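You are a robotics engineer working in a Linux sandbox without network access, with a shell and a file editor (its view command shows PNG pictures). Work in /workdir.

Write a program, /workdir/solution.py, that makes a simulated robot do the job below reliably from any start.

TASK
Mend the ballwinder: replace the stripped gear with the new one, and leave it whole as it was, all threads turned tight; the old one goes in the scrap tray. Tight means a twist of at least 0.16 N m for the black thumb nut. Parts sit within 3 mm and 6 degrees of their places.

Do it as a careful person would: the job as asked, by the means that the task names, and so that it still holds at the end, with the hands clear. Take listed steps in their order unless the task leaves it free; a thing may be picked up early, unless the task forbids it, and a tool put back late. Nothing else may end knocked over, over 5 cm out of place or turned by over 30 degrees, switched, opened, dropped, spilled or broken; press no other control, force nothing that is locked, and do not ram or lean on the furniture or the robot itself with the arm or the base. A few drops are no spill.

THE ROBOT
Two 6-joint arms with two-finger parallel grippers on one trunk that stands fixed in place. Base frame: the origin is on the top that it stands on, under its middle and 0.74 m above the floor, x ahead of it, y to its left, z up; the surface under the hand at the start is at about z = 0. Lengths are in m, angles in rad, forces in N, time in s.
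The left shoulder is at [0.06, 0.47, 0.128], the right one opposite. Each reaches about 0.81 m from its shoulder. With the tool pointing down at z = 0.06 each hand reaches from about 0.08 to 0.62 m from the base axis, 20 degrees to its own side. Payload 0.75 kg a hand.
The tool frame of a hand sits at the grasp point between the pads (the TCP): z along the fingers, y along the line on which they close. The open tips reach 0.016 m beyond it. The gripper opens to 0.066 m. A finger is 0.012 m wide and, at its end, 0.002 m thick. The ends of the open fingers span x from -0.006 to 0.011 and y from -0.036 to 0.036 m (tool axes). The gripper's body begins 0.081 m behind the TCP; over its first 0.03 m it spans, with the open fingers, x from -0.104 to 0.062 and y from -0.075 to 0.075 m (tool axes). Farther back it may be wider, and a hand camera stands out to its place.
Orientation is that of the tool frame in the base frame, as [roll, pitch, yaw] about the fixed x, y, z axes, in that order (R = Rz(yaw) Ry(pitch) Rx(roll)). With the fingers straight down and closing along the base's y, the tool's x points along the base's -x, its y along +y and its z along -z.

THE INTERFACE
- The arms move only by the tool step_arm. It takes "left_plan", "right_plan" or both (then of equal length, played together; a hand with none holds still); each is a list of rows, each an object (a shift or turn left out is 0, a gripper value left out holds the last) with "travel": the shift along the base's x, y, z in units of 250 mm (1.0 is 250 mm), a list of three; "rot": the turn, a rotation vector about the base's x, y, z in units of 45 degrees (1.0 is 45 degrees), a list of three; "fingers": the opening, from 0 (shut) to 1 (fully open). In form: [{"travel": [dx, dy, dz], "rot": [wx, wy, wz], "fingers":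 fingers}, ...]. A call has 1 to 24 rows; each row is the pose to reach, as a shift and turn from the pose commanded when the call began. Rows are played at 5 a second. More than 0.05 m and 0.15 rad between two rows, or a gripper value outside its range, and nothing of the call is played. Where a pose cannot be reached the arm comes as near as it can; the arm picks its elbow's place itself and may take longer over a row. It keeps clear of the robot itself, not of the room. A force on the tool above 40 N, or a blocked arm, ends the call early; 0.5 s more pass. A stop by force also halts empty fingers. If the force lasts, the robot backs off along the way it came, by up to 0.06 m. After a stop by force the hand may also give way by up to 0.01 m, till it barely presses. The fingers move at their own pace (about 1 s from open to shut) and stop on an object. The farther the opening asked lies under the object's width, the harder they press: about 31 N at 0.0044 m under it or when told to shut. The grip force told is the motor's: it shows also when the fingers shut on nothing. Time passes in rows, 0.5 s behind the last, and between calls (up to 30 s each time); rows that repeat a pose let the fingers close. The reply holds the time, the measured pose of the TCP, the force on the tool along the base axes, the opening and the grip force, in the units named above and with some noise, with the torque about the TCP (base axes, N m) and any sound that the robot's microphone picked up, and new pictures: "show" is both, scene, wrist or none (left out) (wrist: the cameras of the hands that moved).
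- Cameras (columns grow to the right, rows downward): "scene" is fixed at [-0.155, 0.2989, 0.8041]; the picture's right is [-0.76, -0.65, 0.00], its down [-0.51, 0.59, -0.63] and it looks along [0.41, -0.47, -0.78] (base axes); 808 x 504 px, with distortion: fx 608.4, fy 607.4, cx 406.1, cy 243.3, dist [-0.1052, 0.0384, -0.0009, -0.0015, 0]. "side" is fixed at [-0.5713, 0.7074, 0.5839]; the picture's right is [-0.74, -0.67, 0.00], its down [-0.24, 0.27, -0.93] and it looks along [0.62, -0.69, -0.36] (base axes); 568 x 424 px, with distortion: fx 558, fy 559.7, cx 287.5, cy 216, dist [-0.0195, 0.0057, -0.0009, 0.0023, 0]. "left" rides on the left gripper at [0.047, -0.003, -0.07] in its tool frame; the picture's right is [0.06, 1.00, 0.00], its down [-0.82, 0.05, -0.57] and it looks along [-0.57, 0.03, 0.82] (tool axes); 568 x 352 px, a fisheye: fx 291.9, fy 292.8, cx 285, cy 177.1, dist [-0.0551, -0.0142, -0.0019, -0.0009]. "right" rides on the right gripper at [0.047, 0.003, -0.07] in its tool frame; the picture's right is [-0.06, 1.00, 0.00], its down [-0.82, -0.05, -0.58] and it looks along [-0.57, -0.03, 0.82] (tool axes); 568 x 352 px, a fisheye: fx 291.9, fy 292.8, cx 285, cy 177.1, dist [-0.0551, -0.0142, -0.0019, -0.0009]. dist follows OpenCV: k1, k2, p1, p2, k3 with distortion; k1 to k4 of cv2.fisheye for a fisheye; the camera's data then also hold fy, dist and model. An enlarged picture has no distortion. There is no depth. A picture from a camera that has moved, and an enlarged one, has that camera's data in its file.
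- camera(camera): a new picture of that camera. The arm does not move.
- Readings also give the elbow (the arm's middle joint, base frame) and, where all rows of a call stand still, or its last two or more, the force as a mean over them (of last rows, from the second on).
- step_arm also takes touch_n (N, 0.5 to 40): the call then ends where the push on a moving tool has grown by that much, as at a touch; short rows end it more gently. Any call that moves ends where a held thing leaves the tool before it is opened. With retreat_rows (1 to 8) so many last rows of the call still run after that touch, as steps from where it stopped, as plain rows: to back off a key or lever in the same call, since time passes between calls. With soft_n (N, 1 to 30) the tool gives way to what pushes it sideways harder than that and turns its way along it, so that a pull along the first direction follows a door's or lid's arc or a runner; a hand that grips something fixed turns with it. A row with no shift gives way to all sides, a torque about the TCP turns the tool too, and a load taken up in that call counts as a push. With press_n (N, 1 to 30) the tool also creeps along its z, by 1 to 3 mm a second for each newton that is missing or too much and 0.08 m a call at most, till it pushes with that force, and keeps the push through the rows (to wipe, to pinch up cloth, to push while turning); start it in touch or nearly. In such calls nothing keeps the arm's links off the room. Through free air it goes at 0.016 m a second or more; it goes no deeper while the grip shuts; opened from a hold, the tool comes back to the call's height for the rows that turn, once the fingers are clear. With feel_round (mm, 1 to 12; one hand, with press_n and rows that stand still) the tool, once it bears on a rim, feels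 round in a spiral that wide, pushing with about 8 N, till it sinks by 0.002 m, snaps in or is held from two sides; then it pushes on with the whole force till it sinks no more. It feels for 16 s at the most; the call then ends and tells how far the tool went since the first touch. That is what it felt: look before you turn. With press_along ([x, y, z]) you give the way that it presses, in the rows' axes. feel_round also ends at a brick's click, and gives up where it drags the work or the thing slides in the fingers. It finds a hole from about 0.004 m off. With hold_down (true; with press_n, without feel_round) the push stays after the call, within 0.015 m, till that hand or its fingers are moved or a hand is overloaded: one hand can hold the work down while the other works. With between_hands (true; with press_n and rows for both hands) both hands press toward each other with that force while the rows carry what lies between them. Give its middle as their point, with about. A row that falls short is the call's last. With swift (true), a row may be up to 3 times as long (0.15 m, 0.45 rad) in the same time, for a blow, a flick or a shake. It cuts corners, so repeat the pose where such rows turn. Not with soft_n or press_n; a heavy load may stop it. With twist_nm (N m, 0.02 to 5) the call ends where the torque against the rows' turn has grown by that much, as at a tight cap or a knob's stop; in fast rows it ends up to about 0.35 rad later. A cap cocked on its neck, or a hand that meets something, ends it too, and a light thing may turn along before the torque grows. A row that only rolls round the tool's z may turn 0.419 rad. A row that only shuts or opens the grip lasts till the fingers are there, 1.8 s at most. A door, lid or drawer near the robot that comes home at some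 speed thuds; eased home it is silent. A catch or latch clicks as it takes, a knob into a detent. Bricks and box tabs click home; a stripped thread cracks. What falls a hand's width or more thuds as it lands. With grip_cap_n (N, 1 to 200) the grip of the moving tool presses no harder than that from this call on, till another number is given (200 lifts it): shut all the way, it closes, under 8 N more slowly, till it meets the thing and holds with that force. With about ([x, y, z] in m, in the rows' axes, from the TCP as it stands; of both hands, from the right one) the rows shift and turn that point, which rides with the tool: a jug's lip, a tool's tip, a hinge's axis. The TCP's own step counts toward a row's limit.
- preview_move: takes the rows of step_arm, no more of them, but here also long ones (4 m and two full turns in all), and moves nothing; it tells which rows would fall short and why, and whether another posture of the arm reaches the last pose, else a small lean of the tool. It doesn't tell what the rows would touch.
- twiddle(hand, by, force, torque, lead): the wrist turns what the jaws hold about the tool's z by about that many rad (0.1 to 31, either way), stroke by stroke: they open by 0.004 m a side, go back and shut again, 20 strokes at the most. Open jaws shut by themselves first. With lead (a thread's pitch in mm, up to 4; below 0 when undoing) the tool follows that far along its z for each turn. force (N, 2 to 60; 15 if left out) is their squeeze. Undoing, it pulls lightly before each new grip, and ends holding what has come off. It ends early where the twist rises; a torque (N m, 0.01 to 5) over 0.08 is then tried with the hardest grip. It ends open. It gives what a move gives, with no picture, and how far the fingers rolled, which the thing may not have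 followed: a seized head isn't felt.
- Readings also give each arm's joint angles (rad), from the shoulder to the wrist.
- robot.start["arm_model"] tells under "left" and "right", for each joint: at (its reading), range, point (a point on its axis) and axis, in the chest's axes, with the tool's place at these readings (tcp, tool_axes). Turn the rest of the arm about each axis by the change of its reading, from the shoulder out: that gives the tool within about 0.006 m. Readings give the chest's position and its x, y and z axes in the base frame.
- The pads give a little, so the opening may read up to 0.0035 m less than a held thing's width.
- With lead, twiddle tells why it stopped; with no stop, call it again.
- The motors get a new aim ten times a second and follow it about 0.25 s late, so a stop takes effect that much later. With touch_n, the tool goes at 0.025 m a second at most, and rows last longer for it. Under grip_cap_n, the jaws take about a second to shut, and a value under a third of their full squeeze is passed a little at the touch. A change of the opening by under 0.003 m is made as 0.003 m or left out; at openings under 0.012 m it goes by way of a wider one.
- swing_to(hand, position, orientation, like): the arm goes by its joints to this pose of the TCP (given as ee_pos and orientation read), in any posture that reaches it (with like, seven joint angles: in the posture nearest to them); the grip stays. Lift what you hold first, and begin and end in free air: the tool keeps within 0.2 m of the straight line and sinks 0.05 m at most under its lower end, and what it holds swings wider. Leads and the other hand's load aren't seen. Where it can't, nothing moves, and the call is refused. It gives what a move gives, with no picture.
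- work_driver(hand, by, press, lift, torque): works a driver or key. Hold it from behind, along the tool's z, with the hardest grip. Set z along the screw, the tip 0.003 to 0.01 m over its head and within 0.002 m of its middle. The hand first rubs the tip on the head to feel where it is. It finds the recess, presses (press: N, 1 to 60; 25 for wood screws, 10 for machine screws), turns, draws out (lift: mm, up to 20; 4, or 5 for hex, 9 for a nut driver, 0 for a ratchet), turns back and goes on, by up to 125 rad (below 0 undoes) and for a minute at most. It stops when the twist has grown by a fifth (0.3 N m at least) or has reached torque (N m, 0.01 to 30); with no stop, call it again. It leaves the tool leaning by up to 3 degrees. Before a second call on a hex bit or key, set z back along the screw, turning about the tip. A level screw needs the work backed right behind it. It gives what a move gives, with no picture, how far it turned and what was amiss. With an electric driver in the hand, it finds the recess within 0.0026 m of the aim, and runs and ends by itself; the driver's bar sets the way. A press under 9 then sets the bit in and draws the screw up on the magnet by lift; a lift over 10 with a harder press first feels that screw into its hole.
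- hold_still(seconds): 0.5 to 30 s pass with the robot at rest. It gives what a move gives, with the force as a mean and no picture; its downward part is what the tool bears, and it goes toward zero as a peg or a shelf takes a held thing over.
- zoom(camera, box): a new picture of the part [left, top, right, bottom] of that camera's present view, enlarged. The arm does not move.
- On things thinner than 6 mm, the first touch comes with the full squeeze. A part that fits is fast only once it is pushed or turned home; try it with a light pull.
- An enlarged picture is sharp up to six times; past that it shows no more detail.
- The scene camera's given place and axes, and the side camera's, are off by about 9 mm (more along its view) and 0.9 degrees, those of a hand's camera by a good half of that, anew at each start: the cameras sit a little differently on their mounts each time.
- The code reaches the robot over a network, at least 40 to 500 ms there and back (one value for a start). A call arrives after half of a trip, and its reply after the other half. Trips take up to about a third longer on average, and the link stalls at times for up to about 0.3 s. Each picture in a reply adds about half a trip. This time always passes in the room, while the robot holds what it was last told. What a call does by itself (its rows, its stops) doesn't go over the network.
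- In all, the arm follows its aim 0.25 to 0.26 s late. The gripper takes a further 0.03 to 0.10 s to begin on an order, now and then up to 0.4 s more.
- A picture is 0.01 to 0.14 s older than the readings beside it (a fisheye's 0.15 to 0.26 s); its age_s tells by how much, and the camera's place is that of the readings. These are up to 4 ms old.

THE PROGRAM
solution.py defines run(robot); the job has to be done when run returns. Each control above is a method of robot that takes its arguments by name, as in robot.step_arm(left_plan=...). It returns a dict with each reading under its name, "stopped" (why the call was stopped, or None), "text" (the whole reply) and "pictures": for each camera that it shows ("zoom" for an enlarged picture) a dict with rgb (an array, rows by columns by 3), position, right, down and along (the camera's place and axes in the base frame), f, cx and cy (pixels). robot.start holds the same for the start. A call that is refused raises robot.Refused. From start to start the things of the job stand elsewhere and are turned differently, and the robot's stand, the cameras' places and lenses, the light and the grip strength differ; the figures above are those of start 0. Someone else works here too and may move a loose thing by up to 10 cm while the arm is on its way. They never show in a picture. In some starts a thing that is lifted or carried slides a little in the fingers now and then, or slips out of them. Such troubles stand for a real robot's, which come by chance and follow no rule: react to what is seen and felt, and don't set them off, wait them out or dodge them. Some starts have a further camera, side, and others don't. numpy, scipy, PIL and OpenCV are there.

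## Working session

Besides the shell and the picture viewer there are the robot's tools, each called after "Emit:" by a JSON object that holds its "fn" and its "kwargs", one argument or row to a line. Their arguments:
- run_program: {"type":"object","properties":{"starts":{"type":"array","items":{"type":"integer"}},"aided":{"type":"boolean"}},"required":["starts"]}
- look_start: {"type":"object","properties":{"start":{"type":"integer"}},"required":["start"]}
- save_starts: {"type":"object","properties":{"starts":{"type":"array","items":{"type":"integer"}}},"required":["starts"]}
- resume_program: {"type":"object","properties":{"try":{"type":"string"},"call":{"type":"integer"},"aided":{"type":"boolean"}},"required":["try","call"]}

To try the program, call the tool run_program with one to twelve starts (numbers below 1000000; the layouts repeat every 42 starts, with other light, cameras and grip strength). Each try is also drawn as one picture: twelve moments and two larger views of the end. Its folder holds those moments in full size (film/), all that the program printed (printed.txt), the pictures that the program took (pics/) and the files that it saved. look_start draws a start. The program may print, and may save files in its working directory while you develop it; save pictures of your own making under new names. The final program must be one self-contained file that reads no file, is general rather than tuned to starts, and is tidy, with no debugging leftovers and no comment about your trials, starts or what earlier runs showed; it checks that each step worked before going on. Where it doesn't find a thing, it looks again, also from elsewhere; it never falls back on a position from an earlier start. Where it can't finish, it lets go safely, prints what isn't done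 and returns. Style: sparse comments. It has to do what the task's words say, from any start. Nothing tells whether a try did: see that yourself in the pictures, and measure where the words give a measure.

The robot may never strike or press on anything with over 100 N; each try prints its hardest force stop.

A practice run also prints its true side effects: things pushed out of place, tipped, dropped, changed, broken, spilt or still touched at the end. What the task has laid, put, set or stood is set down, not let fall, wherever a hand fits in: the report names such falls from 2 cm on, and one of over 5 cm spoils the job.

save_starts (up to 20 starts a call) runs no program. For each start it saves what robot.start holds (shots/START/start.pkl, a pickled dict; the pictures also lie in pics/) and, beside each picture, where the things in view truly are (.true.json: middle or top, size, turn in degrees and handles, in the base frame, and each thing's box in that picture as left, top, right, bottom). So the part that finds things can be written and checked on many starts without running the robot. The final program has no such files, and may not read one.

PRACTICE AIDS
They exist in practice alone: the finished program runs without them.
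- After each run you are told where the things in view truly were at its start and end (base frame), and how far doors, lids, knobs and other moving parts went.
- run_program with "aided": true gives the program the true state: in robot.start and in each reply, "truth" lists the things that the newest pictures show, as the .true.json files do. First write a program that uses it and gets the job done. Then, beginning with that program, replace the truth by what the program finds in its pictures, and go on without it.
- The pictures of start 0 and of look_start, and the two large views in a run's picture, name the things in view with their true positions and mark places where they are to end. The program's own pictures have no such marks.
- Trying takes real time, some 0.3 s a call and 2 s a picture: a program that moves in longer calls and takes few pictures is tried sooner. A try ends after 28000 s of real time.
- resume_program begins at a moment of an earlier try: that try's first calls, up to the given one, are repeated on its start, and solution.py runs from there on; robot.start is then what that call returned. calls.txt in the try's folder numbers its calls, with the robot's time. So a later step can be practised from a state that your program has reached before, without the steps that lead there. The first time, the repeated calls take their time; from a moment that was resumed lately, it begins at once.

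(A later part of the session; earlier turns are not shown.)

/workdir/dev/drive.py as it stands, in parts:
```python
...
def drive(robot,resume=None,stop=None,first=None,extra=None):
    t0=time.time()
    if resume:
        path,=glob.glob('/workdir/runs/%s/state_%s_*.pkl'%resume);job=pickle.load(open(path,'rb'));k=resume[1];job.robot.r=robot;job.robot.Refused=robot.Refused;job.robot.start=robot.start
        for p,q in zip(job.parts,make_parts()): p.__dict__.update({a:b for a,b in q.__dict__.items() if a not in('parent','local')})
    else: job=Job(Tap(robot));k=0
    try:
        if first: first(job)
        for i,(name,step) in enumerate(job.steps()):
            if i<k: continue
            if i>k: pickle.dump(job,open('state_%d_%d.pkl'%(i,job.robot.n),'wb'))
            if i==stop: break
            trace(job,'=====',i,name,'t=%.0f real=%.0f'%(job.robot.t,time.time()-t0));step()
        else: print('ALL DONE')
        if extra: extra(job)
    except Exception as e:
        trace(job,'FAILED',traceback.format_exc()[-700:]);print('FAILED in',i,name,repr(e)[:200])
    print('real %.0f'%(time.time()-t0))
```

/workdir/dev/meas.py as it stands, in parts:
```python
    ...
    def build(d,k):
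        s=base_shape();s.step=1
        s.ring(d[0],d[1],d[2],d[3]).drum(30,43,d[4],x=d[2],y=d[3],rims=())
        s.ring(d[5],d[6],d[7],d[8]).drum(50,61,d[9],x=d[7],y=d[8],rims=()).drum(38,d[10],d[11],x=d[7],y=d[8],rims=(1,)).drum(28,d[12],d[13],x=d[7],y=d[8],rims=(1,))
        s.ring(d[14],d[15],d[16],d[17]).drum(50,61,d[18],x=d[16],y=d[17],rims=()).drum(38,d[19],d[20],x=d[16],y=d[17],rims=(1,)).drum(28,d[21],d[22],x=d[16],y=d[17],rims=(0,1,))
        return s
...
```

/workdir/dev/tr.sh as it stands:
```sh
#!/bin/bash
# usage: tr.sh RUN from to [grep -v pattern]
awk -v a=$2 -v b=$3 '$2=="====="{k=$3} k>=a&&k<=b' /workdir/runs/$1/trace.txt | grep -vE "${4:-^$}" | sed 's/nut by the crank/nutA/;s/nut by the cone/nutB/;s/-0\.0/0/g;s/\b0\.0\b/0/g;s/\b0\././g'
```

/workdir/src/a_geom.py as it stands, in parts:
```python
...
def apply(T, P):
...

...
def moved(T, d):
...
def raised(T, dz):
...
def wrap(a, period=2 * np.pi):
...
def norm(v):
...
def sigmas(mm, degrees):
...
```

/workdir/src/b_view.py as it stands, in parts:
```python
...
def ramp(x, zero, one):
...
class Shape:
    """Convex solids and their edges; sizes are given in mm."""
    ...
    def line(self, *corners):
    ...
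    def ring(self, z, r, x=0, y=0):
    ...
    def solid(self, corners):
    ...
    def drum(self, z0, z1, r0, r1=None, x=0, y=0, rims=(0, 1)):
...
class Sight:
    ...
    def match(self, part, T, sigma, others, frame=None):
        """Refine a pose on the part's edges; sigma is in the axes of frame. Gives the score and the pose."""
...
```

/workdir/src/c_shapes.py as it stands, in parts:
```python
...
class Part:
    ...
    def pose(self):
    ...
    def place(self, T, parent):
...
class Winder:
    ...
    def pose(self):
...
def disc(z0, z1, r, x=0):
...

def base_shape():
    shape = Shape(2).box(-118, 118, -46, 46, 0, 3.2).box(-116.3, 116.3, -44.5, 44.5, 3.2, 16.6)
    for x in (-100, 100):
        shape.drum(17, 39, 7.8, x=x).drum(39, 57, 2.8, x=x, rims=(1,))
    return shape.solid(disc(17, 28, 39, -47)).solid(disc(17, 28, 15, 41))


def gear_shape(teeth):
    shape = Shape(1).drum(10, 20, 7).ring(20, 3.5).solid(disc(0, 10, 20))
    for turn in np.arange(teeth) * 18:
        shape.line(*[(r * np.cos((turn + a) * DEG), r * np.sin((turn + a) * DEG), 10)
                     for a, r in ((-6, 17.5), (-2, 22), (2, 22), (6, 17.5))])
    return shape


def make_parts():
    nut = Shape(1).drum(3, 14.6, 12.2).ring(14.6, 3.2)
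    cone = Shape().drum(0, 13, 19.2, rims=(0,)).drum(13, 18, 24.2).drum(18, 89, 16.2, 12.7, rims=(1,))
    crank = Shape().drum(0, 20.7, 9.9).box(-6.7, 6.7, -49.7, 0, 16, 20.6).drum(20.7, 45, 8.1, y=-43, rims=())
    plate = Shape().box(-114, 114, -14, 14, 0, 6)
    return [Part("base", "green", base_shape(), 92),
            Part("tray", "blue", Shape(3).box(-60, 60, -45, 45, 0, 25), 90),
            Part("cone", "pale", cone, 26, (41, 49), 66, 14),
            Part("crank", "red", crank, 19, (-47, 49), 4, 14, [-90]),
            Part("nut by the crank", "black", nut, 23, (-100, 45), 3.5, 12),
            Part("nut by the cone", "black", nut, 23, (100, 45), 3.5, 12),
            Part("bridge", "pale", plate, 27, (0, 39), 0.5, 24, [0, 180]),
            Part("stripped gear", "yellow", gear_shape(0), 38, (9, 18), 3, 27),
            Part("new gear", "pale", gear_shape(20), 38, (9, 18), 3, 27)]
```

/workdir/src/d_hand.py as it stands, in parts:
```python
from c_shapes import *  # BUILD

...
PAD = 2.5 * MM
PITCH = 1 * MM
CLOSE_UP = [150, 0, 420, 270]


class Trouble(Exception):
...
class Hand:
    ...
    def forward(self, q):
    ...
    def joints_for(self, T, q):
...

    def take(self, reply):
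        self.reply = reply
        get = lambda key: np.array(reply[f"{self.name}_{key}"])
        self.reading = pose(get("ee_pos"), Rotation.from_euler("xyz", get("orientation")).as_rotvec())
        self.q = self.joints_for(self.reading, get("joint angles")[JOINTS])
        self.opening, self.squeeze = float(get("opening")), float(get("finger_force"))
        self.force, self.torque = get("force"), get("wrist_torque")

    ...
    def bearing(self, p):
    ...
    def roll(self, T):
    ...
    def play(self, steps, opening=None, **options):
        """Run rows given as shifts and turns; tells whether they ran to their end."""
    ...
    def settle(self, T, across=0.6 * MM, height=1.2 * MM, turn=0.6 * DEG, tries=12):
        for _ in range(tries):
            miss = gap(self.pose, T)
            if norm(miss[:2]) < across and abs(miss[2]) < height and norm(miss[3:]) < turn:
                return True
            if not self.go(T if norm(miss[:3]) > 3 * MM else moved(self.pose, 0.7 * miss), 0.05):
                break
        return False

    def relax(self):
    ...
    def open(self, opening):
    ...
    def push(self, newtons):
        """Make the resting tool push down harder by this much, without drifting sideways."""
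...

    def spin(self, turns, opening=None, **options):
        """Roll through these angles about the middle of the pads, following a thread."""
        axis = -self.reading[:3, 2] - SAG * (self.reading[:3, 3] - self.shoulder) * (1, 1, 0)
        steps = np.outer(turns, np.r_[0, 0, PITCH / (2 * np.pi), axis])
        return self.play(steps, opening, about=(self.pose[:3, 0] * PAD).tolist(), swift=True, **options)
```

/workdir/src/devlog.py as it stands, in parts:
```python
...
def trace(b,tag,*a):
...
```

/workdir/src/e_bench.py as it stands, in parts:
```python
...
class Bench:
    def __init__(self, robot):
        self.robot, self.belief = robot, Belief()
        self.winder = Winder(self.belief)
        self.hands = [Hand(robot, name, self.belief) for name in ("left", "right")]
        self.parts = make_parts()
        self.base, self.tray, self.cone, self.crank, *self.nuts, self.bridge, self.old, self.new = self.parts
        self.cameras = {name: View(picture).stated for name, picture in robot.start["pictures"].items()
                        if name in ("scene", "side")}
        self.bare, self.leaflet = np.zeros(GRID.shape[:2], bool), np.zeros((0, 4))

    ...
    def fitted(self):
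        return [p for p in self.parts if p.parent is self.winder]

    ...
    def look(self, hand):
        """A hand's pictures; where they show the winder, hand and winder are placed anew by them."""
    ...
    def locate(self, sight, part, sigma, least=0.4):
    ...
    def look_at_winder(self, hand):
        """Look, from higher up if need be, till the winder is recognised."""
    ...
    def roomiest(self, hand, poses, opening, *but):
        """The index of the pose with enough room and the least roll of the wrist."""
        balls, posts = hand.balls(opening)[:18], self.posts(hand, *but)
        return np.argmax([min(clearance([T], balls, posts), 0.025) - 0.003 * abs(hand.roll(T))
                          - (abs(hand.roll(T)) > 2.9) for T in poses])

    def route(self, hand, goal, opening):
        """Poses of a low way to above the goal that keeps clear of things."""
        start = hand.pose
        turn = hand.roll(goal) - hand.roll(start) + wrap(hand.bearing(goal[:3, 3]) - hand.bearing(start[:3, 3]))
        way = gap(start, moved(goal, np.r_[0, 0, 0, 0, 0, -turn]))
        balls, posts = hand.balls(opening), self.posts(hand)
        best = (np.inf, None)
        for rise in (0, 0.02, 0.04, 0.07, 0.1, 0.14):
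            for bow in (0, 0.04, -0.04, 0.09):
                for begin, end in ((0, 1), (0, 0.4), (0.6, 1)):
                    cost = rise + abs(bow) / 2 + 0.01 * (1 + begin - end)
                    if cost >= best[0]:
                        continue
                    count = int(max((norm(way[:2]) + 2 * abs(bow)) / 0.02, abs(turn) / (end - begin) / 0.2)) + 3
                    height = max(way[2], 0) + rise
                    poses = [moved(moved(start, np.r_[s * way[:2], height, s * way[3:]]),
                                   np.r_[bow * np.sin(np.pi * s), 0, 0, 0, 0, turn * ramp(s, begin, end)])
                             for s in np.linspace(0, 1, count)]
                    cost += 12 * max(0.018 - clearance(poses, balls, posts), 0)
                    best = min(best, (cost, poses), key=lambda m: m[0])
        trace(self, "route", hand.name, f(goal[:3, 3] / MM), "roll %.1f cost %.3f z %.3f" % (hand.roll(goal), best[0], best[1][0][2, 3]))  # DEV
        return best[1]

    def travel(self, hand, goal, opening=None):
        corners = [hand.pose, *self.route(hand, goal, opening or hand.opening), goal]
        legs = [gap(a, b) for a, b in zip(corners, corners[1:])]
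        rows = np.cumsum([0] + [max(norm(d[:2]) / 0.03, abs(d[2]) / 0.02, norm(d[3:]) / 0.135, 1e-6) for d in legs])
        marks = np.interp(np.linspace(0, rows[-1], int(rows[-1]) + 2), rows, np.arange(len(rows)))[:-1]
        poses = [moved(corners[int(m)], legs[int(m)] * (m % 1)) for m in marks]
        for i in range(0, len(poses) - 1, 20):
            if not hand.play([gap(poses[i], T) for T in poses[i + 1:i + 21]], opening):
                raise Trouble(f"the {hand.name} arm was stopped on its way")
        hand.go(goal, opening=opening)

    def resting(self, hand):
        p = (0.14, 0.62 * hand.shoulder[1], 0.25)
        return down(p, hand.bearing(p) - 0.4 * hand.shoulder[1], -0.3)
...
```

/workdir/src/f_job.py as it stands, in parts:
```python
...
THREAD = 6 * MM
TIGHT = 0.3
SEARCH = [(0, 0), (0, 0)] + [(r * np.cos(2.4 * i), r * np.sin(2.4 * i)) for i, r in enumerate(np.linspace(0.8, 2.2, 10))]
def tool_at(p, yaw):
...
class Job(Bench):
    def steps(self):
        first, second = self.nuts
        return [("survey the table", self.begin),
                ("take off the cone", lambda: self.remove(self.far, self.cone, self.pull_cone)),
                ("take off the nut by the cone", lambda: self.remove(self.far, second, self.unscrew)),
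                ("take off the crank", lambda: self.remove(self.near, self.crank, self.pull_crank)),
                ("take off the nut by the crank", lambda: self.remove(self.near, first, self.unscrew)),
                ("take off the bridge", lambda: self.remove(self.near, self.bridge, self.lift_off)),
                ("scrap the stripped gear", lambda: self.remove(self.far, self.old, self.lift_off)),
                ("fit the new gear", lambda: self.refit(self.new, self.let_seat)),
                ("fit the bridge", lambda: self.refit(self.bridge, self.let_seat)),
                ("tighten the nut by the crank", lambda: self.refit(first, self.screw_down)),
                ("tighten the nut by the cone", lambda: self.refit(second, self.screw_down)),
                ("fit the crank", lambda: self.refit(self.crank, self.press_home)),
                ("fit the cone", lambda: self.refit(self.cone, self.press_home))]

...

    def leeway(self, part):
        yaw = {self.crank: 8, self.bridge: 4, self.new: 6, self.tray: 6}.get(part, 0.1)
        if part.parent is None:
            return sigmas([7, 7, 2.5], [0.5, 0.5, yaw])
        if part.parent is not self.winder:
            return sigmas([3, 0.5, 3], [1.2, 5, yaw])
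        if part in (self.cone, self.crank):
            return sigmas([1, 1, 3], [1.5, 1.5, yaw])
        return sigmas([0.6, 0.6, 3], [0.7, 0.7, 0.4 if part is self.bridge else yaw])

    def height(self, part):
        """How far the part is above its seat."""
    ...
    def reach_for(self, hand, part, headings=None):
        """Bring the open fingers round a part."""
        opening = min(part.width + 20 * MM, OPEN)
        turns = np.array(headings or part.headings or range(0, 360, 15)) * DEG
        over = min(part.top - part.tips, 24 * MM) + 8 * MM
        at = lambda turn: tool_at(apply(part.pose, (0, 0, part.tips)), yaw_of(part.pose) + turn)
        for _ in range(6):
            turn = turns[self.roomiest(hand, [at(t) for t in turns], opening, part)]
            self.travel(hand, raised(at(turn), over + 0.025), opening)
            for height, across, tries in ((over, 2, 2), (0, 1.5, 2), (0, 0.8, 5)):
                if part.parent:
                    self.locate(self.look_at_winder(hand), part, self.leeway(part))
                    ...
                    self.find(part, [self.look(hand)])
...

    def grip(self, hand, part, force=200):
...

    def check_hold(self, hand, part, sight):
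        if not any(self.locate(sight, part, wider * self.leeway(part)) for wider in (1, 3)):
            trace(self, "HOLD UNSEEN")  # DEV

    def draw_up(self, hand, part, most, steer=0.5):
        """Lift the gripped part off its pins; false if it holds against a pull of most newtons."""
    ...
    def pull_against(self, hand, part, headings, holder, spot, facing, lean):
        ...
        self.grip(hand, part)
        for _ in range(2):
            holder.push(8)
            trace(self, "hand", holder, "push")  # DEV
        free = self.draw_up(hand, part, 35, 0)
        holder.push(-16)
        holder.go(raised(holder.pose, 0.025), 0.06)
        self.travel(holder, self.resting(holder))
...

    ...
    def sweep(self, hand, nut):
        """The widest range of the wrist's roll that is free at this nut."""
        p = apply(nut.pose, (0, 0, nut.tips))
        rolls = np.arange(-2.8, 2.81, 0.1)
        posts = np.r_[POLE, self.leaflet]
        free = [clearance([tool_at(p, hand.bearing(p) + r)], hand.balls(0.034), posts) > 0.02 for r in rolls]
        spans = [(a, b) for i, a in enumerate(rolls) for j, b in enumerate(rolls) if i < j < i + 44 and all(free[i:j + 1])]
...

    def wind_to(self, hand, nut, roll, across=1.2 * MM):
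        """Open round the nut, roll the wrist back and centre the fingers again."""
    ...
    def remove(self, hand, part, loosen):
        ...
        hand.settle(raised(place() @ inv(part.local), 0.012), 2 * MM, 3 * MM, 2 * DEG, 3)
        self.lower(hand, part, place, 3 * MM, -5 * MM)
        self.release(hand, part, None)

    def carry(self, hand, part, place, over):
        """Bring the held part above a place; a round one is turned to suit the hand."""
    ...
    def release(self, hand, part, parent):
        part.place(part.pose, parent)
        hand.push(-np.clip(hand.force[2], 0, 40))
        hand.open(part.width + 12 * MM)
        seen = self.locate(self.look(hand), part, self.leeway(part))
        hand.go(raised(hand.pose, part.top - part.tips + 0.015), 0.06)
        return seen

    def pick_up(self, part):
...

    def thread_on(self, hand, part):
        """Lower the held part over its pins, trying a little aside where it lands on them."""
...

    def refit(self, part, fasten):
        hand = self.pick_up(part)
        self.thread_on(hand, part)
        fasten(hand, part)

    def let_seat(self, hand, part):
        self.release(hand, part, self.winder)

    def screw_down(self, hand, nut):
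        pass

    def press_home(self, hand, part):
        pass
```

```bash
cd /workdir && cat > /tmp/ed.py <<'E'
import sys,re
def sub(path,old,new,count=1):
    s=open(path).read()
    assert s.count(old)>=1,(path,old[:60])
    assert count!=1 or s.count(old)==1,('multi',path,old[:60])
    open(path,'w').write(s.replace(old,new))
def setdef(path,name,new):
    """replace def `name` (function or method) with new text"""
    L=open(path).read().split('\n')
    idx=[i for i,l in enumerate(L) if re.match(r'\s*def %s\('%name,l)]
    assert len(idx)==1,(path,name,idx)
    i=idx[0];ind=len(L[i])-len(L[i].lstrip());j=i+1
    while j<len(L) and (not L[j].strip() or len(L[j])-len(L[j].lstrip())>ind): j+=1
    while not L[j-1].strip(): j-=1
    if not new.strip():
        while j<len(L) and not L[j].strip(): j+=1
        L[i:j]=[]
    else: L[i:j]=new.strip('\n').split('\n')
    open(path,'w').write('\n'.join(L).rstrip('\n')+'\n')
A,B,C,D,E,F=['/workdir/src/%s.py'%n for n in('a_geom','b_view','c_shapes','d_hand','e_bench','f_job')]
E
cp /tmp/ed.py dev/ed.py; cd dev; python - <<'EOF'
from ed import *
setdef(C,'base_shape','''
def base_shape():
    shape = Shape(2).box(-118, 118, -46, 46, 0, 3.2).box(-116.3, 116.3, -44.5, 44.5, 3.2, 16.6)
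    for x in (-100, 100):
        shape.drum(17, 39, 7.8, x=x).drum(39, 57, 2.8, x=x, rims=(1,))
    for x, top, r in ((-47, 63, 3.5), (9, 47, 3), (41, 63, 2.5)):
        shape.ring(top, r, x).solid(disc(17, top, r + 1, x))
    return shape.solid(disc(17, 28, 39, -47)).solid(disc(17, 28, 15, 41))
''')
setdef(C,'gear_shape','''
def gear_shape():
    shape = Shape(1).drum(10, 20, 9, rims=(1,)).ring(20, 4.3).solid(disc(0, 10, 20))
    for turn in range(0, 360, 18):
        shape.line(*[(r * np.cos((turn + a) * DEG), r * np.sin((turn + a) * DEG), 10)
                     for a, r in ((-6.7, 17.5), (-1.9, 22), (1.9, 22), (6.7, 17.5))])
    return shape


def bridge_shape():
    shape = Shape().box(-114, 114, -14, 14, 0, 6)
    for x, r in ((-100, 3.55), (-47, 6.5), (9, 4.65), (41, 5.6), (100, 3.55)):
        shape.ring(6, r, x)
    return shape
''')
sub(C,"    plate = Shape().box(-114, 114, -14, 14, 0, 6)\n","")
sub(C,'"pale", plate,','"pale", bridge_shape(),')
sub(C,'gear_shape(0), 38, (9, 18), 3, 27','gear_shape(), 38, (9, 18), 3, 29')
sub(C,'gear_shape(20), 38, (9, 18), 3, 27','gear_shape(), 38, (9, 18), 3, 29')

sub(D,'''    def take(self, reply):''','''    def reaches(self, poses):
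        q = self.q
        for T in poses:
            q = self.joints_for(T, q)
            within = (q > self.limits[:, 0] + 0.05) & (q < self.limits[:, 1] - 0.05)
            if not within[:5].all() or norm(gap(self.forward(q)[0], T)) > MM:
                return False
        return True

    def take(self, reply):''')
sub(D,'''            if not self.go(T if norm(miss[:3]) > 3 * MM else moved(self.pose, 0.7 * miss), 0.05):
                break''','''            if not self.go(T if norm(miss[:3]) > 3 * MM else moved(self.pose, 0.7 * miss), 0.05) or self.force[2] > TOUCH:
                break''')
sub(D,"PITCH = 1 * MM\n","PITCH = 1 * MM\nTOUCH = 8\n")
sub(D,'''    def spin(self''','''    def press(self, newtons):
        for _ in range(8):
            if abs(newtons - self.force[2]) < 3:
                break
            self.push(np.clip((newtons - self.force[2]) / 2, -12, 6))

    def ease(self):
        if self.force[2] > 4:
            self.press(1)

    def spin(self''')

setdef(E,'clearance','''
def clearance(T, balls, posts):
    """The least distance between balls that ride on T and upright posts (x, y, top, r)."""
    d = apply(T, balls[:, :3])[:, None] - posts[:, :3]
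    aside, above = np.hypot(d[..., 0], d[..., 1]) - posts[:, 3], d[..., 2]
    distance = np.where((aside > 0) & (above > 0), np.hypot(aside, above), np.maximum(aside, above))
    return (distance - balls[:, 3:]).min()
''')
sub(E,"clearance([T], balls, posts)","clearance(T, balls, posts)")
sub(F,"clearance([tool_at(p, hand.bearing(p) + r)],","clearance(tool_at(p, hand.bearing(p) + r),")
setdef(E,'route','''
    def route(self, hand, goal, opening):
        """Poses of a low way from above the hand to above the goal that keeps clear of things."""
        start = hand.pose
        turn = hand.roll(goal) - hand.roll(start) + wrap(hand.bearing(goal[:3, 3]) - hand.bearing(start[:3, 3]))
        way = gap(start, moved(goal, np.r_[0, 0, 0, 0, 0, -turn]))
        balls, posts = hand.balls(opening), self.posts(hand)
        first, last = (max(clearance(T, balls, posts), 4 * MM) for T in (start, goal))
        length = norm(way[:2]) + 0.05 * abs(turn)
        ways = []
        for level in min(way[2], 0) + np.array([0, 0.02, 0.04, 0.06, 0.09, 0.12, 0.16, 0.2]):
            for bow in (0, 0.04, -0.04, 0.09):
                for begin, end in ((0, 1), (0, 0.4), (0.6, 1)):
                    heights = max(level, 0), max(level, way[2])
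                    cost = heights[0] + heights[1] / 2 + abs(bow) / 2 + 0.01 * (begin - end)
                    ways.append((cost, heights, bow, begin, end))
        best, least = None, np.inf
        for cost, heights, bow, begin, end in sorted(ways):
            count = int(max((norm(way[:2]) + 2 * abs(bow)) / 0.015, abs(turn) / (end - begin) / 0.2)) + 3
            poses, lack = [], 0
            for s in np.linspace(0, 1, count):
                T = moved(start, np.r_[s * way[:2], np.interp(s, (0, 1), heights), s * way[3:]])
                poses.append(moved(T, np.r_[bow * np.sin(np.pi * s), 0, 0, 0, 0, turn * ramp(s, begin, end)]))
                wanted = min(0.018, first + s * length / 3, last + (1 - s) * length / 3)
                lack = max(lack, wanted - clearance(poses[-1], balls, posts))
                if cost + 20 * lack >= least:
                    break
            else:
                if hand.reaches(poses[::3]):
                    best, least = poses, cost + 20 * lack
                    worst = lack  # DEV
        if best is None:
            raise Trouble(f"the {hand.name} arm can't reach there")
        trace(self, "route", hand.name, f(goal[:3, 3] / MM), "roll %.1f lack %.0f z" % (hand.roll(goal), worst / MM), f([best[0][2, 3] / MM, best[-1][2, 3] / MM]))  # DEV
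        return best
''')
sub(E,'''            if not hand.play([gap(poses[i], T) for T in poses[i + 1:i + 21]], opening):
                raise Trouble(f"the {hand.name} arm was stopped on its way")''','''            leg = poses[i + 1:i + 21]
            if not hand.play([gap(poses[i], T) for T in leg], opening) or norm(gap(hand.pose, leg[-1])[:3]) > 0.04:
                raise Trouble(f"the {hand.name} arm was stopped on its way")''')

setdef(F,'leeway','''
    def leeway(self, part):
        yaw = {self.crank: 8, self.bridge: 4, self.old: 6, self.new: 6, self.tray: 6}.get(part, 0.1)
        if part.parent is None:
            return sigmas([7, 7, 2], [0.5, 0.5, yaw])
        if part.parent is not self.winder:
            return sigmas([3, 0.5, 3], [1.2, 5, yaw])
        if part in (self.cone, self.crank):
            return sigmas(1, [1.5, 1.5, yaw])
        return sigmas([0.4, 0.4, 1], [0.7, 0.7, 0.4 if part is self.bridge else yaw])
''')
setdef(F,'check_hold','''
    def check_hold(self, hand, part, sight):
        if not any(self.locate(sight, part, wider * self.leeway(part), least) for wider, least in ((1, 0.42), (3, 0.52))):
            trace(self, "HOLD UNSEEN")  # DEV
''')
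sub(F,'''        for _ in range(2):
            holder.push(8)
            trace(self, "hand", holder, "push")  # DEV
        free = self.draw_up(hand, part, 35, 0)
        holder.push(-16)
''','''        holder.press(22)
        trace(self, "hand", holder, "push")  # DEV
        free = self.draw_up(hand, part, 35, 0)
        holder.ease()
''')
setdef(F,'lower','''
    def lower(self, hand, part, place, floor, gate=0):
        """Sink in steps, keeping over the place, till the part rests on something or reaches the floor given."""
        heights, waits = [], 0
        for _ in range(45):
            miss = gap(part.pose, place())
            height = -miss[2]
            trace(self, "  sink", fg(-miss), f(hand.force))  # DEV
            waiting = 0 < gate and 1.2 * MM < height - gate < 4.5 * MM and norm(miss[:2]) > 0.7 * MM and waits < 6
            waits += waiting
            heights += [] if waiting else [height]
            if height < floor or hand.force[2] > TOUCH or (len(heights) > 5 and heights[-6] - height < 1.5 * MM):
                break
            step = 0 if waiting else np.clip(abs(height - gate) / 2, 1.5 * MM, np.clip(height / 2, 1.5 * MM, 3 * MM))
            hand.go(moved(part.pose, np.r_[np.clip(0.6 * miss[:2], -MM, MM), -step, 0.3 * miss[3:]]) @ inv(part.local))
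''')
sub(F,"self.lower(hand, part, place, 3 * MM, -5 * MM)","self.lower(hand, part, place, -6 * MM)")
sub(F,"hand.push(-np.clip(hand.force[2], 0, 40))","hand.ease()",2)
setdef(F,'thread_on','''
    def thread_on(self, hand, part, gate, depth):
        """Lower the held part over its pins, trying a little aside where it lands on them."""
        seat = self.carry(hand, part, lambda: self.winder.pose @ part.home, part.entry + 0.022)
        for offset in SEARCH:
            aim = lambda: pose(np.r_[offset, 0] * MM) @ seat()
            for height, across in ((part.entry + 12 * MM, 1.5), (gate + 8 * MM, 0.8)):
                self.check_hold(hand, part, self.look_at_winder(hand))
                hand.settle(raised(aim(), height) @ inv(part.local), across * MM, 2.5 * MM, across * 0.6 * DEG, 4)
            self.lower(hand, part, aim, depth, gate)
            self.check_hold(hand, part, self.look(hand))
            trace(self, "LANDED", fg(gap(seat(), part.pose)))  # DEV
            if self.height(part) < gate - 3 * MM and (part is not self.bridge or abs(part.pose[2, 0]) < 1.2 * DEG):
                return seat
            hand.ease()
            hand.go(raised(hand.pose, 0.016), 0.03)
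        raise Trouble(f"the {part.name} won't go on")
''')
setdef(F,'refit','''
    def refit(self, part, fasten):
        fasten(self.pick_up(part), part)
''')
setdef(F,'let_seat','''
    def let_seat(self, hand, part):
        gate = 18 * MM if part is self.bridge else part.entry
        seat = self.thread_on(hand, part, gate, gate - 5 * MM)
        self.lower(hand, part, seat, -3 * MM)
        self.check_hold(hand, part, self.look(hand))
        if self.height(part) > 2.5 * MM:
            raise Trouble("stuck")
        self.release(hand, part, self.winder)
''')
setdef(F,'screw_down','''
    def screw_down(self, hand, nut):
        low, high = self.sweep(hand, nut)
        self.thread_on(hand, nut, nut.entry, 0)
        hand.ease()
        nut.place(raised(self.winder.pose @ nut.home, THREAD), self.winder)
        hand.open(nut.width + 11 * MM)
        hand.relax()
        turned = proofs = 0
        while turned < 16 * 2 * np.pi:
            self.wind_to(hand, nut, high - proofs)
            if self.height(nut) > 2 * MM and hand.spin(np.linspace(0, low - high, 11), 0, grip_cap_n=12, twist_nm=0.2):
                proofs = 0
            else:
                proofs = proofs + 1 if self.twist_tight(hand, nut, low) else 0
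            if proofs == 2:
                return self.release(hand, nut, self.winder)
            turned += high - low
        raise Trouble(f"the {nut.name} won't get tight")

    def twist_tight(self, hand, nut, low):
        """Turn slowly with the full grip; true once the nut resists with the twist wanted."""
        self.grip(hand, nut)
        free = True
        for _ in range(14):
            left = hand.roll(hand.pose) - low
            if left < 0.05:
                break
            turn = min(left, 2.2 if free else 0.06)
            free &= hand.spin(np.linspace(0, -turn, int(turn / 0.1) + 2)[1:], **({"twist_nm": 0.2} if free else {}))
            trace(self, "hand", hand, "twist")  # DEV
            if hand.torque[2] > TIGHT:
                hand.spin([0.02])
                return True
        return False
''')
setdef(F,'press_home','''
    def press_home(self, hand, part):
        self.thread_on(hand, part, part.entry, -3 * MM)
        for newtons in (14, 20, 26, 33):
            hand.press(newtons)
            trace(self, "hand", hand, "press h=%.1f" % (self.height(part) / MM))  # DEV
        hand.ease()
        self.check_hold(hand, part, self.look(hand))
        self.release(hand, part, self.winder)
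''')
sub(F,"p = apply(nut.pose, (0, 0, nut.tips))\n        rolls","p = apply(self.winder.pose @ nut.home, (0, 0, nut.tips))\n        rolls")
EOF
cat > ../solution.py <<'E'
import sys; sys.path.insert(0,'/workdir/dev')
from drive import *
def run(robot): drive(robot,('022_start0',7))
E
python -c "import drive"
```

```text
(no output)
```

Emit:
{"fn": "resume_program", "kwargs": {
  "try": "022_start0",
  "call": 521,
  "aided": true
}}

```text
start 0: the program ran to its end; ended at 819 s after 258 calls; force stops 0; side effects: wool nut is still touched; picture: runs/024_start0/film.png
truly, at the start (base frame, m): large drive gear middle [0.14, 0.097, 0.035], turned -90.0 degrees; spindle pinion middle [0.14, 0.009, 0.035], turned -90.0 degrees; new gear middle [0.114, -0.157, 0.01], turned -24.0 degrees; bridge plate middle [0.14, 0.05, 0.042], turned -90.0 degrees; black thumb nut middle [0.14, 0.15, 0.052], turned -90.0 degrees; black thumb nut middle [0.14, -0.05, 0.052], turned -90.0 degrees; ballwinder crank middle [0.119, 0.097, 0.073], turned -90.0 degrees; winding cone middle [0.14, 0.009, 0.094], turned -90.0 degrees; stripped gear middle [0.14, 0.041, 0.028], turned -90.0 degrees; scrap tray top [0.249, -0.297, 0.004], turned -79.0 degrees; leaflet middle [0.445, 0.062, 0.133], turned -74.0 degrees; ballwinder base middle [0.14, 0.05, 0.029], turned -90.0 degrees; scrap tray middle [0.249, -0.297, 0.013], turned -79.0 degrees
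truly, at the end (base frame, m): large drive gear middle [0.132, 0.096, 0.035], turned -89.0 degrees; spindle pinion middle [0.133, 0.008, 0.035], turned -88.0 degrees; new gear middle [0.132, 0.04, 0.028], turned 3.0 degrees; bridge plate middle [0.133, 0.049, 0.042], turned -89.0 degrees; black thumb nut middle [0.13, 0.149, 0.052], turned -107.0 degrees; black thumb nut middle [0.18, -0.123, 0.008], turned -28.0 degrees; ballwinder crank middle [0.168, 0.176, 0.026], turned -7.0 degrees; winding cone middle [0.253, -0.098, 0.045], turned 15.0 degrees; stripped gear middle [0.257, -0.291, 0.014], turned -166.0 degrees; scrap tray top [0.249, -0.297, 0.004], turned -79.0 degrees; ballwinder base middle [0.132, 0.049, 0.029], turned -89.0 degrees; scrap tray middle [0.249, -0.297, 0.013], turned -79.0 degrees; leaflet middle [0.445, 0.062, 0.133], turned -74.0 degrees
FAILED in 9 tighten the nut by the crank Slipped()
real 387
```

```bash
cd /workdir && dev/tr.sh 024_start0 7 9 ' look ' | cut -c1-150
```

```text
521 ===== 7 fit the new gear t=561 real=0
521 route right [105.7 -155.9 68.9] roll 0 lack 0 z [71.9 71.9]
526 locate new gear [3.4 -1.0 .5 -.2 .1 -3.6] .92 .93 True true-est [-1.6 1.6 -.5] tilt 0
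530 locate new gear [0 -.2 0 -.2 0 0] .92 .93 True true-est [-1.9 1.7 -.4] tilt 0
534 locate new gear [.2 .3 -.3 -.1 0 0] .94 .93 True true-est [-1.6 1.7 -.1] tilt 0
536 hand round r tip [201.0 -17.0 1.9] ax [0 .2] roll -.1 F [.2 .9 -1.3] Tz .04 op 57.6
537 hand shut r tip [200.9 -17.1 1.9] ax [-.1 .2] roll -.1 F [.2 .7 .6] Tz .08 op 36.7
541 locate new gear [.1 -.1 -.1 -.1 .1 -.2] .92 .93 True true-est [-1.4 1.9 -.2] tilt 0
541 route right [130.1 35.3 86.9] roll .4 lack 1 z [96.1 96.1]
546 locate new gear [0 0 0 .1 0 -.1] .89 .92 True true-est [.4 .7 .3] tilt 0
552 locate new gear [0 0 0 0 0 0] .88 .92 True true-est [.4 .3 -.2] tilt 0
555   sink [-.1 -.4 37.2 .1 .3 .1] [-.9 -3.2 -1.4]
556   sink [.1 .4 36.2 .4 .3 .1] [1.0 2.5 1.5]
557   sink [.2 .4 34.8 .4 .3 .2] [.6 1.8 2.6]
558   sink [.3 -.9 30.1 .2 .1 .1] [-.9 -4.4 -.4]
559   sink [-1.2 .1 29.3 .2 -.1 .1] [.5 -.2 .8]
560   sink [-.8 .2 28.9 .2 -.2 .1] [-.1 -1.5 2.1]
561   sink [-.1 .1 27.7 .3 -.2 .1] [.9 1.0 3.1]
562   sink [-.1 -.5 23.6 .1 -.1 .2] [-.2 -3.2 .3]
565 locate new gear [0 0 0 0 0 -.1] .91 .90 True true-est [.4 -.2 -.2] tilt 1
565 LANDED [-.5 -.5 23.2 .2 0 0]
565   sink [-.5 -.5 23.2 .2 0 0] [-.7 -3.0 .7]
566   sink [-.1 .3 20.4 .2 0 0] [.4 -.1 1.3]
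567   sink [-.1 0 16.0 .3 0 -.1] [-.4 .7 2.0]
568   sink [0 0 11.6 .3 0 0] [.3 1.1 2.1]
569   sink [-.1 -.5 7.8 .2 0 0] [0 .8 2.2]
570   sink [-.2 .2 4.0 .1 -.1 0] [.2 -.4 .9]
571   sink [.1 -.8 .4 .3 0 .1] [.8 2.1 3.1]
572   sink [0 -.8 .2 .2 0 .1] [-.9 -3.9 2.6]
573   sink [.1 -.8 .1 -.1 0 0] [-.7 -8.3 7.5]
574   sink [.1 -.7 .1 0 0 0] [-1.8 -8.0 7.8]
575   sink [.2 .1 -.4 0 0 -.2] [-1.1 -9.3 10.5]
578 locate new gear [0 -.1 .1 -.2 -.2 -.2] .83 .93 True true-est [.2 .4 .2] tilt 0
585 locate new gear [0 .1 -.1 0 -.1 -.2] .88 .93 True true-est [.3 .4 .3] tilt 0
586 ===== 8 fit the bridge t=615 real=82
586 route right [140.0 -291.4 250.0] roll .2 lack 0 z [78.9 250.0]
588 route left [225.1 68.0 52.4] roll -.4 lack 0 z [253.3 52.4]
593 locate bridge [.2 -.2 0 -.1 0 -.3] .91 .92 True true-est [-.5 -1.2 2.6] tilt 0
598 locate bridge [.1 .2 -.1 0 0 .1] .83 .90 True true-est [-.3 -1.4 2.7] tilt 0
602 locate bridge [-.2 0 -.1 .1 0 0] .79 .90 True true-est [-.4 -1.4 2.7] tilt 0
602 hand round l tip [-32.2 93.9 -.9] ax [0 -.2] roll -.4 F [.7 -1.0 2.7] Tz 01 op 46.4
603 hand shut l tip [-32.2 94.0 -.9] ax [.1 -.2] roll -.4 F [.6 -1.1 4.3] Tz 01 op 27.5
607 locate bridge [.1 0 .3 -.6 0 .1] .85 .90 True true-est [-0 -1 2.4] tilt 0
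607 route left [130.1 38.6 102.5] roll -.2 lack 0 z [48.1 102.5]
612 locate bridge [-.1 0 0 0 .1 -.1] .74 .93 True true-est [1.4 -.4 -.1] tilt 1
617 locate bridge [0 -.1 0 0 0 0] .74 .95 True true-est [.8 -.5 -.7] tilt 0
621   sink [.8 .1 25.2 0 .1 .1] [-.5 -1.5 -1.8]
622   sink [.5 .9 20.9 .2 .1 .1] [-.2 -1.3 1.5]
623   sink [-.2 .8 19.5 .3 .1 .1] [.6 1.8 .8]
624   sink [-.3 -.1 19.1 .1 .1 .1] [.5 .8 .9]
625   sink [-.3 -.1 17.9 0 0 .1] [-.8 3.8 3.3]
626   sink [-.5 1.1 15.1 .2 -.1 .1] [.2 -1.4 1.3]
627   sink [-.3 .7 11.8 .3 0 .1] [.1 -.7 1.1]
630 locate bridge [0 .1 0 .1 0 .1] .74 .96 True true-est [-.3 .4 .2] tilt 0
630 LANDED [-.4 -1.3 10.8 .6 -.4 .2]
630   sink [-.4 -1.3 10.8 .6 -.4 .2] [-.4 -2.1 .8]
631   sink [-.7 .5 6.2 .5 -.3 0] [.2 -4.1 1.4]
632   sink [-.9 .5 2.6 .2 -.3 0] [-.3 -3.4 1.8]
633   sink [-.9 .5 .6 .3 -.1 -.1] [-.3 -.3 2.1]
634   sink [-.8 .4 -.5 .3 -.1 -.1] [-.7 -1.7 4.2]
635   sink [-.8 .4 -.5 .3 -.1 -.1] [-.7 .9 8.3]
638 locate bridge [0 -.2 -.2 .2 0 0] .75 .97 True true-est [.1 .3 .6] tilt 0
645 locate bridge [.2 -.4 .4 -.1 .1 -.1] .74 .98 True true-est [.7 1.1 .2] tilt 0
646 ===== 9 tighten the nutA t=667 real=158
646 route left [112.7 215.1 66.3] roll .3 lack 0 z [106.3 106.3]
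651 locate nutA [-.2 -1.7 -.7 0 0 0] .94 .88 True true-est [1.2 -.4 -1.3] tilt 0
655 locate nutA [0 .1 -.1 0 0 0] .92 .96 True true-est [1.3 -.7 -1.2] tilt 0
659 locate nutA [-.4 1.6 -.4 0 0 0] .78 .98 True true-est [3.4 -.7 -.8] tilt 0
659 hand round l tip [-176.3 -23.3 4.5] ax [.4 .1] roll .3 F [-.3 -1.2 3.2] Tz .00 op 43.6
660 hand shut l tip [-176.5 -23.5 4.1] ax [0 .2] roll .3 F [1.6 -2.6 6.3] Tz 04 op 23.3
664 locate nutA [0 -.2 -.1 -.1 -.1 0] .81 .97 True true-est [2.5 -.9 -1.5] tilt 0
664 route left [133.3 139.4 97.7] roll 0 lack 0 z [39.9 97.7]
669 locate nutA [.1 0 -.1 .1 -.1 0] .82 .97 True true-est [.2 -.2 -.8] tilt 1
676 locate nutA [0 0 .1 0 0 0] .76 .97 True true-est [-.1 -.4 -1.5] tilt 1
679   sink [.3 .2 21.4 -.3 0 .3] [.5 -3.8 -.8]
680   sink [.6 -.8 19.5 -.4 -.1 .2] [.5 .2 1.4]
681   sink [.6 -.1 16.3 -.2 -.1 .2] [.4 -.9 2.6]
682   sink [0 1.3 13.2 -.1 0 0] [.2 -1.4 2.5]
683   sink [-.7 .8 10.7 0 .2 -.1] [-.4 -.5 2.8]
684   sink [-.6 .5 8.3 .2 .2 .1] [-1.4 2.1 2.9]
685   sink [-1.2 1.0 6.9 .4 .3 .1] [-.3 2.4 12.0]
688 locate nutA [.2 -.7 0 -.6 -.3 0] .77 .97 True true-est [.2 .1 -1.2] tilt 0
688 LANDED [-.6 .2 6.9 -.4 -.1 0]
697 locate nutA [-.1 0 .2 0 0 0] .54 .97 True true-est [-0 -.4 -.5] tilt 0
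699 hand wound h=6.2 l tip [-99.5 1.0 52.7] ax [0 .3] roll 2.2 F [1.8 -2.2 .2] Tz .00 op 34.1
704 locate nutA [-.2 0 -.1 0 -.1 0] .70 .97 True true-est [-0 -.3 -.4] tilt 0
707 hand wound h=6.1 l tip [-99.0 .7 53.5] ax [-.1 -.3] roll 2.2 F [-.1 -1.7 .5] Tz .00 op 33.9
712 locate nutA [-.1 0 -.3 0 0 0] .74 .96 True true-est [-0 -.4 -1] tilt 0
712 hand wound h=5.7 l tip [-99.8 .8 53.0] ax [-.8 .3] roll 2.2 F [.8 -2.2 .1] Tz 01 op 33.7
717 locate nutA [-.2 0 -.4 0 -.1 0] .69 .96 True true-est [0 -.3 -1.6] tilt 0
719 hand wound h=5.3 l tip [-99.9 .2 53.1] ax [-.4 0] roll 2.2 F [-.1 2.3 -.9] Tz 01 op 34.3
724 locate nutA [-.1 .1 -.5 0 -.1 0] .58 .96 True true-est [0 -.3 -1.1] tilt 0
726 hand wound h=4.8 l tip [-99.5 -.1 53.9] ax [0 -.2] roll 2.2 F [.6 -3.0 -.3] Tz 02 op 33.9
731 locate nutA [-.1 0 -.5 0 -.1 0] .73 .96 True true-est [-0 -.4 -1.6] tilt 0
733 hand wound h=4.3 l tip [-100.0 .9 51.3] ax [-.4 .4] roll 2.2 F [1.2 -4.7 -1.0] Tz 02 op 34.3
738 locate nutA [-.1 0 -.4 0 0 0] .72 .96 True true-est [0 -.4 -2.2] tilt 0
742 hand wound h=3.9 l tip [-100.0 -.3 51.7] ax [-.1 .2] roll 2.2 F [1.1 -4.5 -.1] Tz .01 op 33.7
747 locate nutA [0 .1 -.4 0 0 0] .79 .95 True true-est [.1 -1.4 -1.8] tilt 0
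750 hand wound h=3.5 l tip [-100.2 -.4 50.4] ax [-.2 -.1] roll 2.2 F [.8 -2.8 -.3] Tz 02 op 34.3
755 locate nutA [0 0 -.4 0 0 0] .72 .95 True true-est [0 -1.5 -2.5] tilt 0
758 hand wound h=3.2 l tip [-100.2 .8 51.4] ax [-.2 .1] roll 2.2 F [1.2 -1.3 -.6] Tz 02 op 33.7
763 locate nutA [0 0 -.3 0 0 0] .68 .94 True true-est [0 -1.5 -3.1] tilt 0
765 hand wound h=2.8 l tip [-100.1 -.1 49.9] ax [-.3 .7] roll 2.2 F [.7 -2.1 1.0] Tz .02 op 34.1
766 !! step_arm stopped in row 8 (left hand): the torque grew by the amount asked
767 hand shut l tip [-103.4 .5 51.1] ax [-.6 1.0] roll -.2 F [.4 1.1 1.7] Tz 02 op 22.9
768 !! step_arm stopped in row 3 (left hand): the torque grew by the amount asked
768 hand twist l tip [-103.5 .6 51.1] ax [-.6 1.0] roll -.2 F [.4 -1.8 .8] Tz 08 op 22.4
769 hand twist l tip [-103.5 .7 51.1] ax [-.6 1.0] roll -.2 F [-.2 .9 1.4] Tz .36 op 22.4
774 locate nutA [0 -.1 -.4 0 0 0] .70 .93 True true-est [-.1 -1.5 -2.8] tilt 0
777 hand wound h=2.5 l tip [-99.1 .7 50.4] ax [.1 -.3] roll 1.2 F [-.4 -3.2 .8] Tz 03 op 33.4
778 !! step_arm stopped in row 10 (left hand): the held thing left the tool
779 hand shut l tip [-89.3 2.8 53.4] ax [.6 -2.1] roll -2.7 F [.3 -2.2 -1.0] Tz .05 op 0
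779 FAILED kdir/src/f_job.py", line 27, in <lambda>
    ("tighten the nutA", lambda: self.refit(first, self.screw_down)),
                                             ~~~~~~~~~~^^^^^^^^^^^^^^^^^^^^^^^^
  File "/workdir/src/f_job.py", line 260, in refit
    fasten(self.pick_up(part), part)
    ~~~~~~^^^^^^^^^^^^^^^^^^^^^^^^^^
  File "/workdir/src/f_job.py", line 284, in screw_down
    proofs = proofs + 1 if self.twist_tight(hand, nut, low) else 0
                           ~~~~~~~~~~~~~~~~^^^^^^^^^^^^^^^^
  File "/workdir/src/f_job.py", line 292, in twist_tight
    self.grip(hand, nut)
    ~~~~~~~~~^^^^^^^^^^^
  File "/workdir/src/f_job.py", line 77, in grip
    raise Slipped
d_hand.Slipped
```

```bash
cd /workdir/dev; python - <<'EOF'
from ed import *
sub(E,'''        return [p for p in self.parts if p.parent is self.winder]''','''        return [p for p in self.parts if p.parent is self.winder and p is not self.work]''')
sub(E,'''        self.bare, self.leaflet =''','''        self.work = None
        self.bare, self.leaflet =''')
sub(F,'''        opening = min(part.width + 20 * MM, OPEN)
''','''        self.work, opening = part, min(part.width + 20 * MM, OPEN)
''')
sub(F,'''        hand.go(raised(hand.pose, part.top - part.tips + 0.015), 0.06)
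''','''        hand.go(raised(hand.pose, part.top - part.tips + 0.015), 0.06)
        self.work = None
''')
sub(F,'''        turned = proofs = 0
        while turned < 16 * 2 * np.pi:
            self.wind_to(hand, nut, high - proofs)
            if self.height(nut) > 2 * MM and hand.spin(np.linspace(0, low - high, 11), 0, grip_cap_n=12, twist_nm=0.2):
                proofs = 0
            else:
                proofs = proofs + 1 if self.twist_tight(hand, nut, low) else 0
            if proofs == 2:
                return self.release(hand, nut, self.winder)
            turned += high - low
''','''        strokes = THREAD / PITCH * 2 * np.pi / (high - low)
        for _ in range(int(0.93 * strokes)):
            self.wind_to(hand, nut, high)
            if not hand.spin(np.linspace(0, low - high, 11), 0, grip_cap_n=12, twist_nm=0.2):
                break
        proofs = 0
        for _ in range(int(1.5 * strokes)):
            self.wind_to(hand, nut, high - proofs)
            proofs = proofs + 1 if self.twist_tight(hand, nut, low) else 0
            if proofs == 2:
                return self.release(hand, nut, self.winder)
''')
EOF
sed -i 's/job.robot.start=robot.start$/job.robot.start=robot.start;job.work=None/' drive.py; ls ../runs/024_start0/*.pkl
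cat > ../solution.py <<'E'
import sys; sys.path.insert(0,'/workdir/dev')
from drive import *
def run(robot): drive(robot,('024_start0',9))
E
```

```text
../runs/024_start0/looks.pkl
../runs/024_start0/state_8_586.pkl
../runs/024_start0/state_9_646.pkl
```

Emit:
{"fn": "resume_program", "kwargs": {
  "try": "024_start0",
  "call": 646,
  "aided": true
}}

```text
start 0: the program ran to its end; ended at 1150 s after 493 calls; force stops 0; side effects: none; picture: runs/025_start0/film.png
truly, at the start (base frame, m): large drive gear middle [0.14, 0.097, 0.035], turned -90.0 degrees; spindle pinion middle [0.14, 0.009, 0.035], turned -90.0 degrees; new gear middle [0.114, -0.157, 0.01], turned -24.0 degrees; bridge plate middle [0.14, 0.05, 0.042], turned -90.0 degrees; black thumb nut middle [0.14, 0.15, 0.052], turned -90.0 degrees; black thumb nut middle [0.14, -0.05, 0.052], turned -90.0 degrees; ballwinder crank middle [0.119, 0.097, 0.073], turned -90.0 degrees; winding cone middle [0.14, 0.009, 0.094], turned -90.0 degrees; stripped gear middle [0.14, 0.041, 0.028], turned -90.0 degrees; scrap tray top [0.249, -0.297, 0.004], turned -79.0 degrees; leaflet middle [0.445, 0.062, 0.133], turned -74.0 degrees; ballwinder base middle [0.14, 0.05, 0.029], turned -90.0 degrees; scrap tray middle [0.249, -0.297, 0.013], turned -79.0 degrees
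truly, at the end (base frame, m): large drive gear middle [0.137, 0.089, 0.035], turned -92.0 degrees; spindle pinion middle [0.134, 0.001, 0.035], turned -91.0 degrees; new gear middle [0.135, 0.033, 0.028], turned 0.0 degrees; bridge plate middle [0.136, 0.041, 0.042], turned -92.0 degrees; black thumb nut middle [0.139, 0.142, 0.052], turned -106.0 degrees; black thumb nut middle [0.132, -0.058, 0.052], turned 51.0 degrees; ballwinder crank middle [0.174, 0.169, 0.026], turned -3.0 degrees; winding cone middle [0.253, -0.098, 0.045], turned 15.0 degrees; stripped gear middle [0.257, -0.291, 0.014], turned -166.0 degrees; scrap tray top [0.249, -0.297, 0.004], turned -79.0 degrees; ballwinder base middle [0.135, 0.042, 0.029], turned -92.0 degrees; scrap tray middle [0.249, -0.297, 0.013], turned -79.0 degrees; leaflet middle [0.445, 0.062, 0.133], turned -74.0 degrees
FAILED in 11 fit the crank Trouble('the crank keeps getting away')
real 707
```

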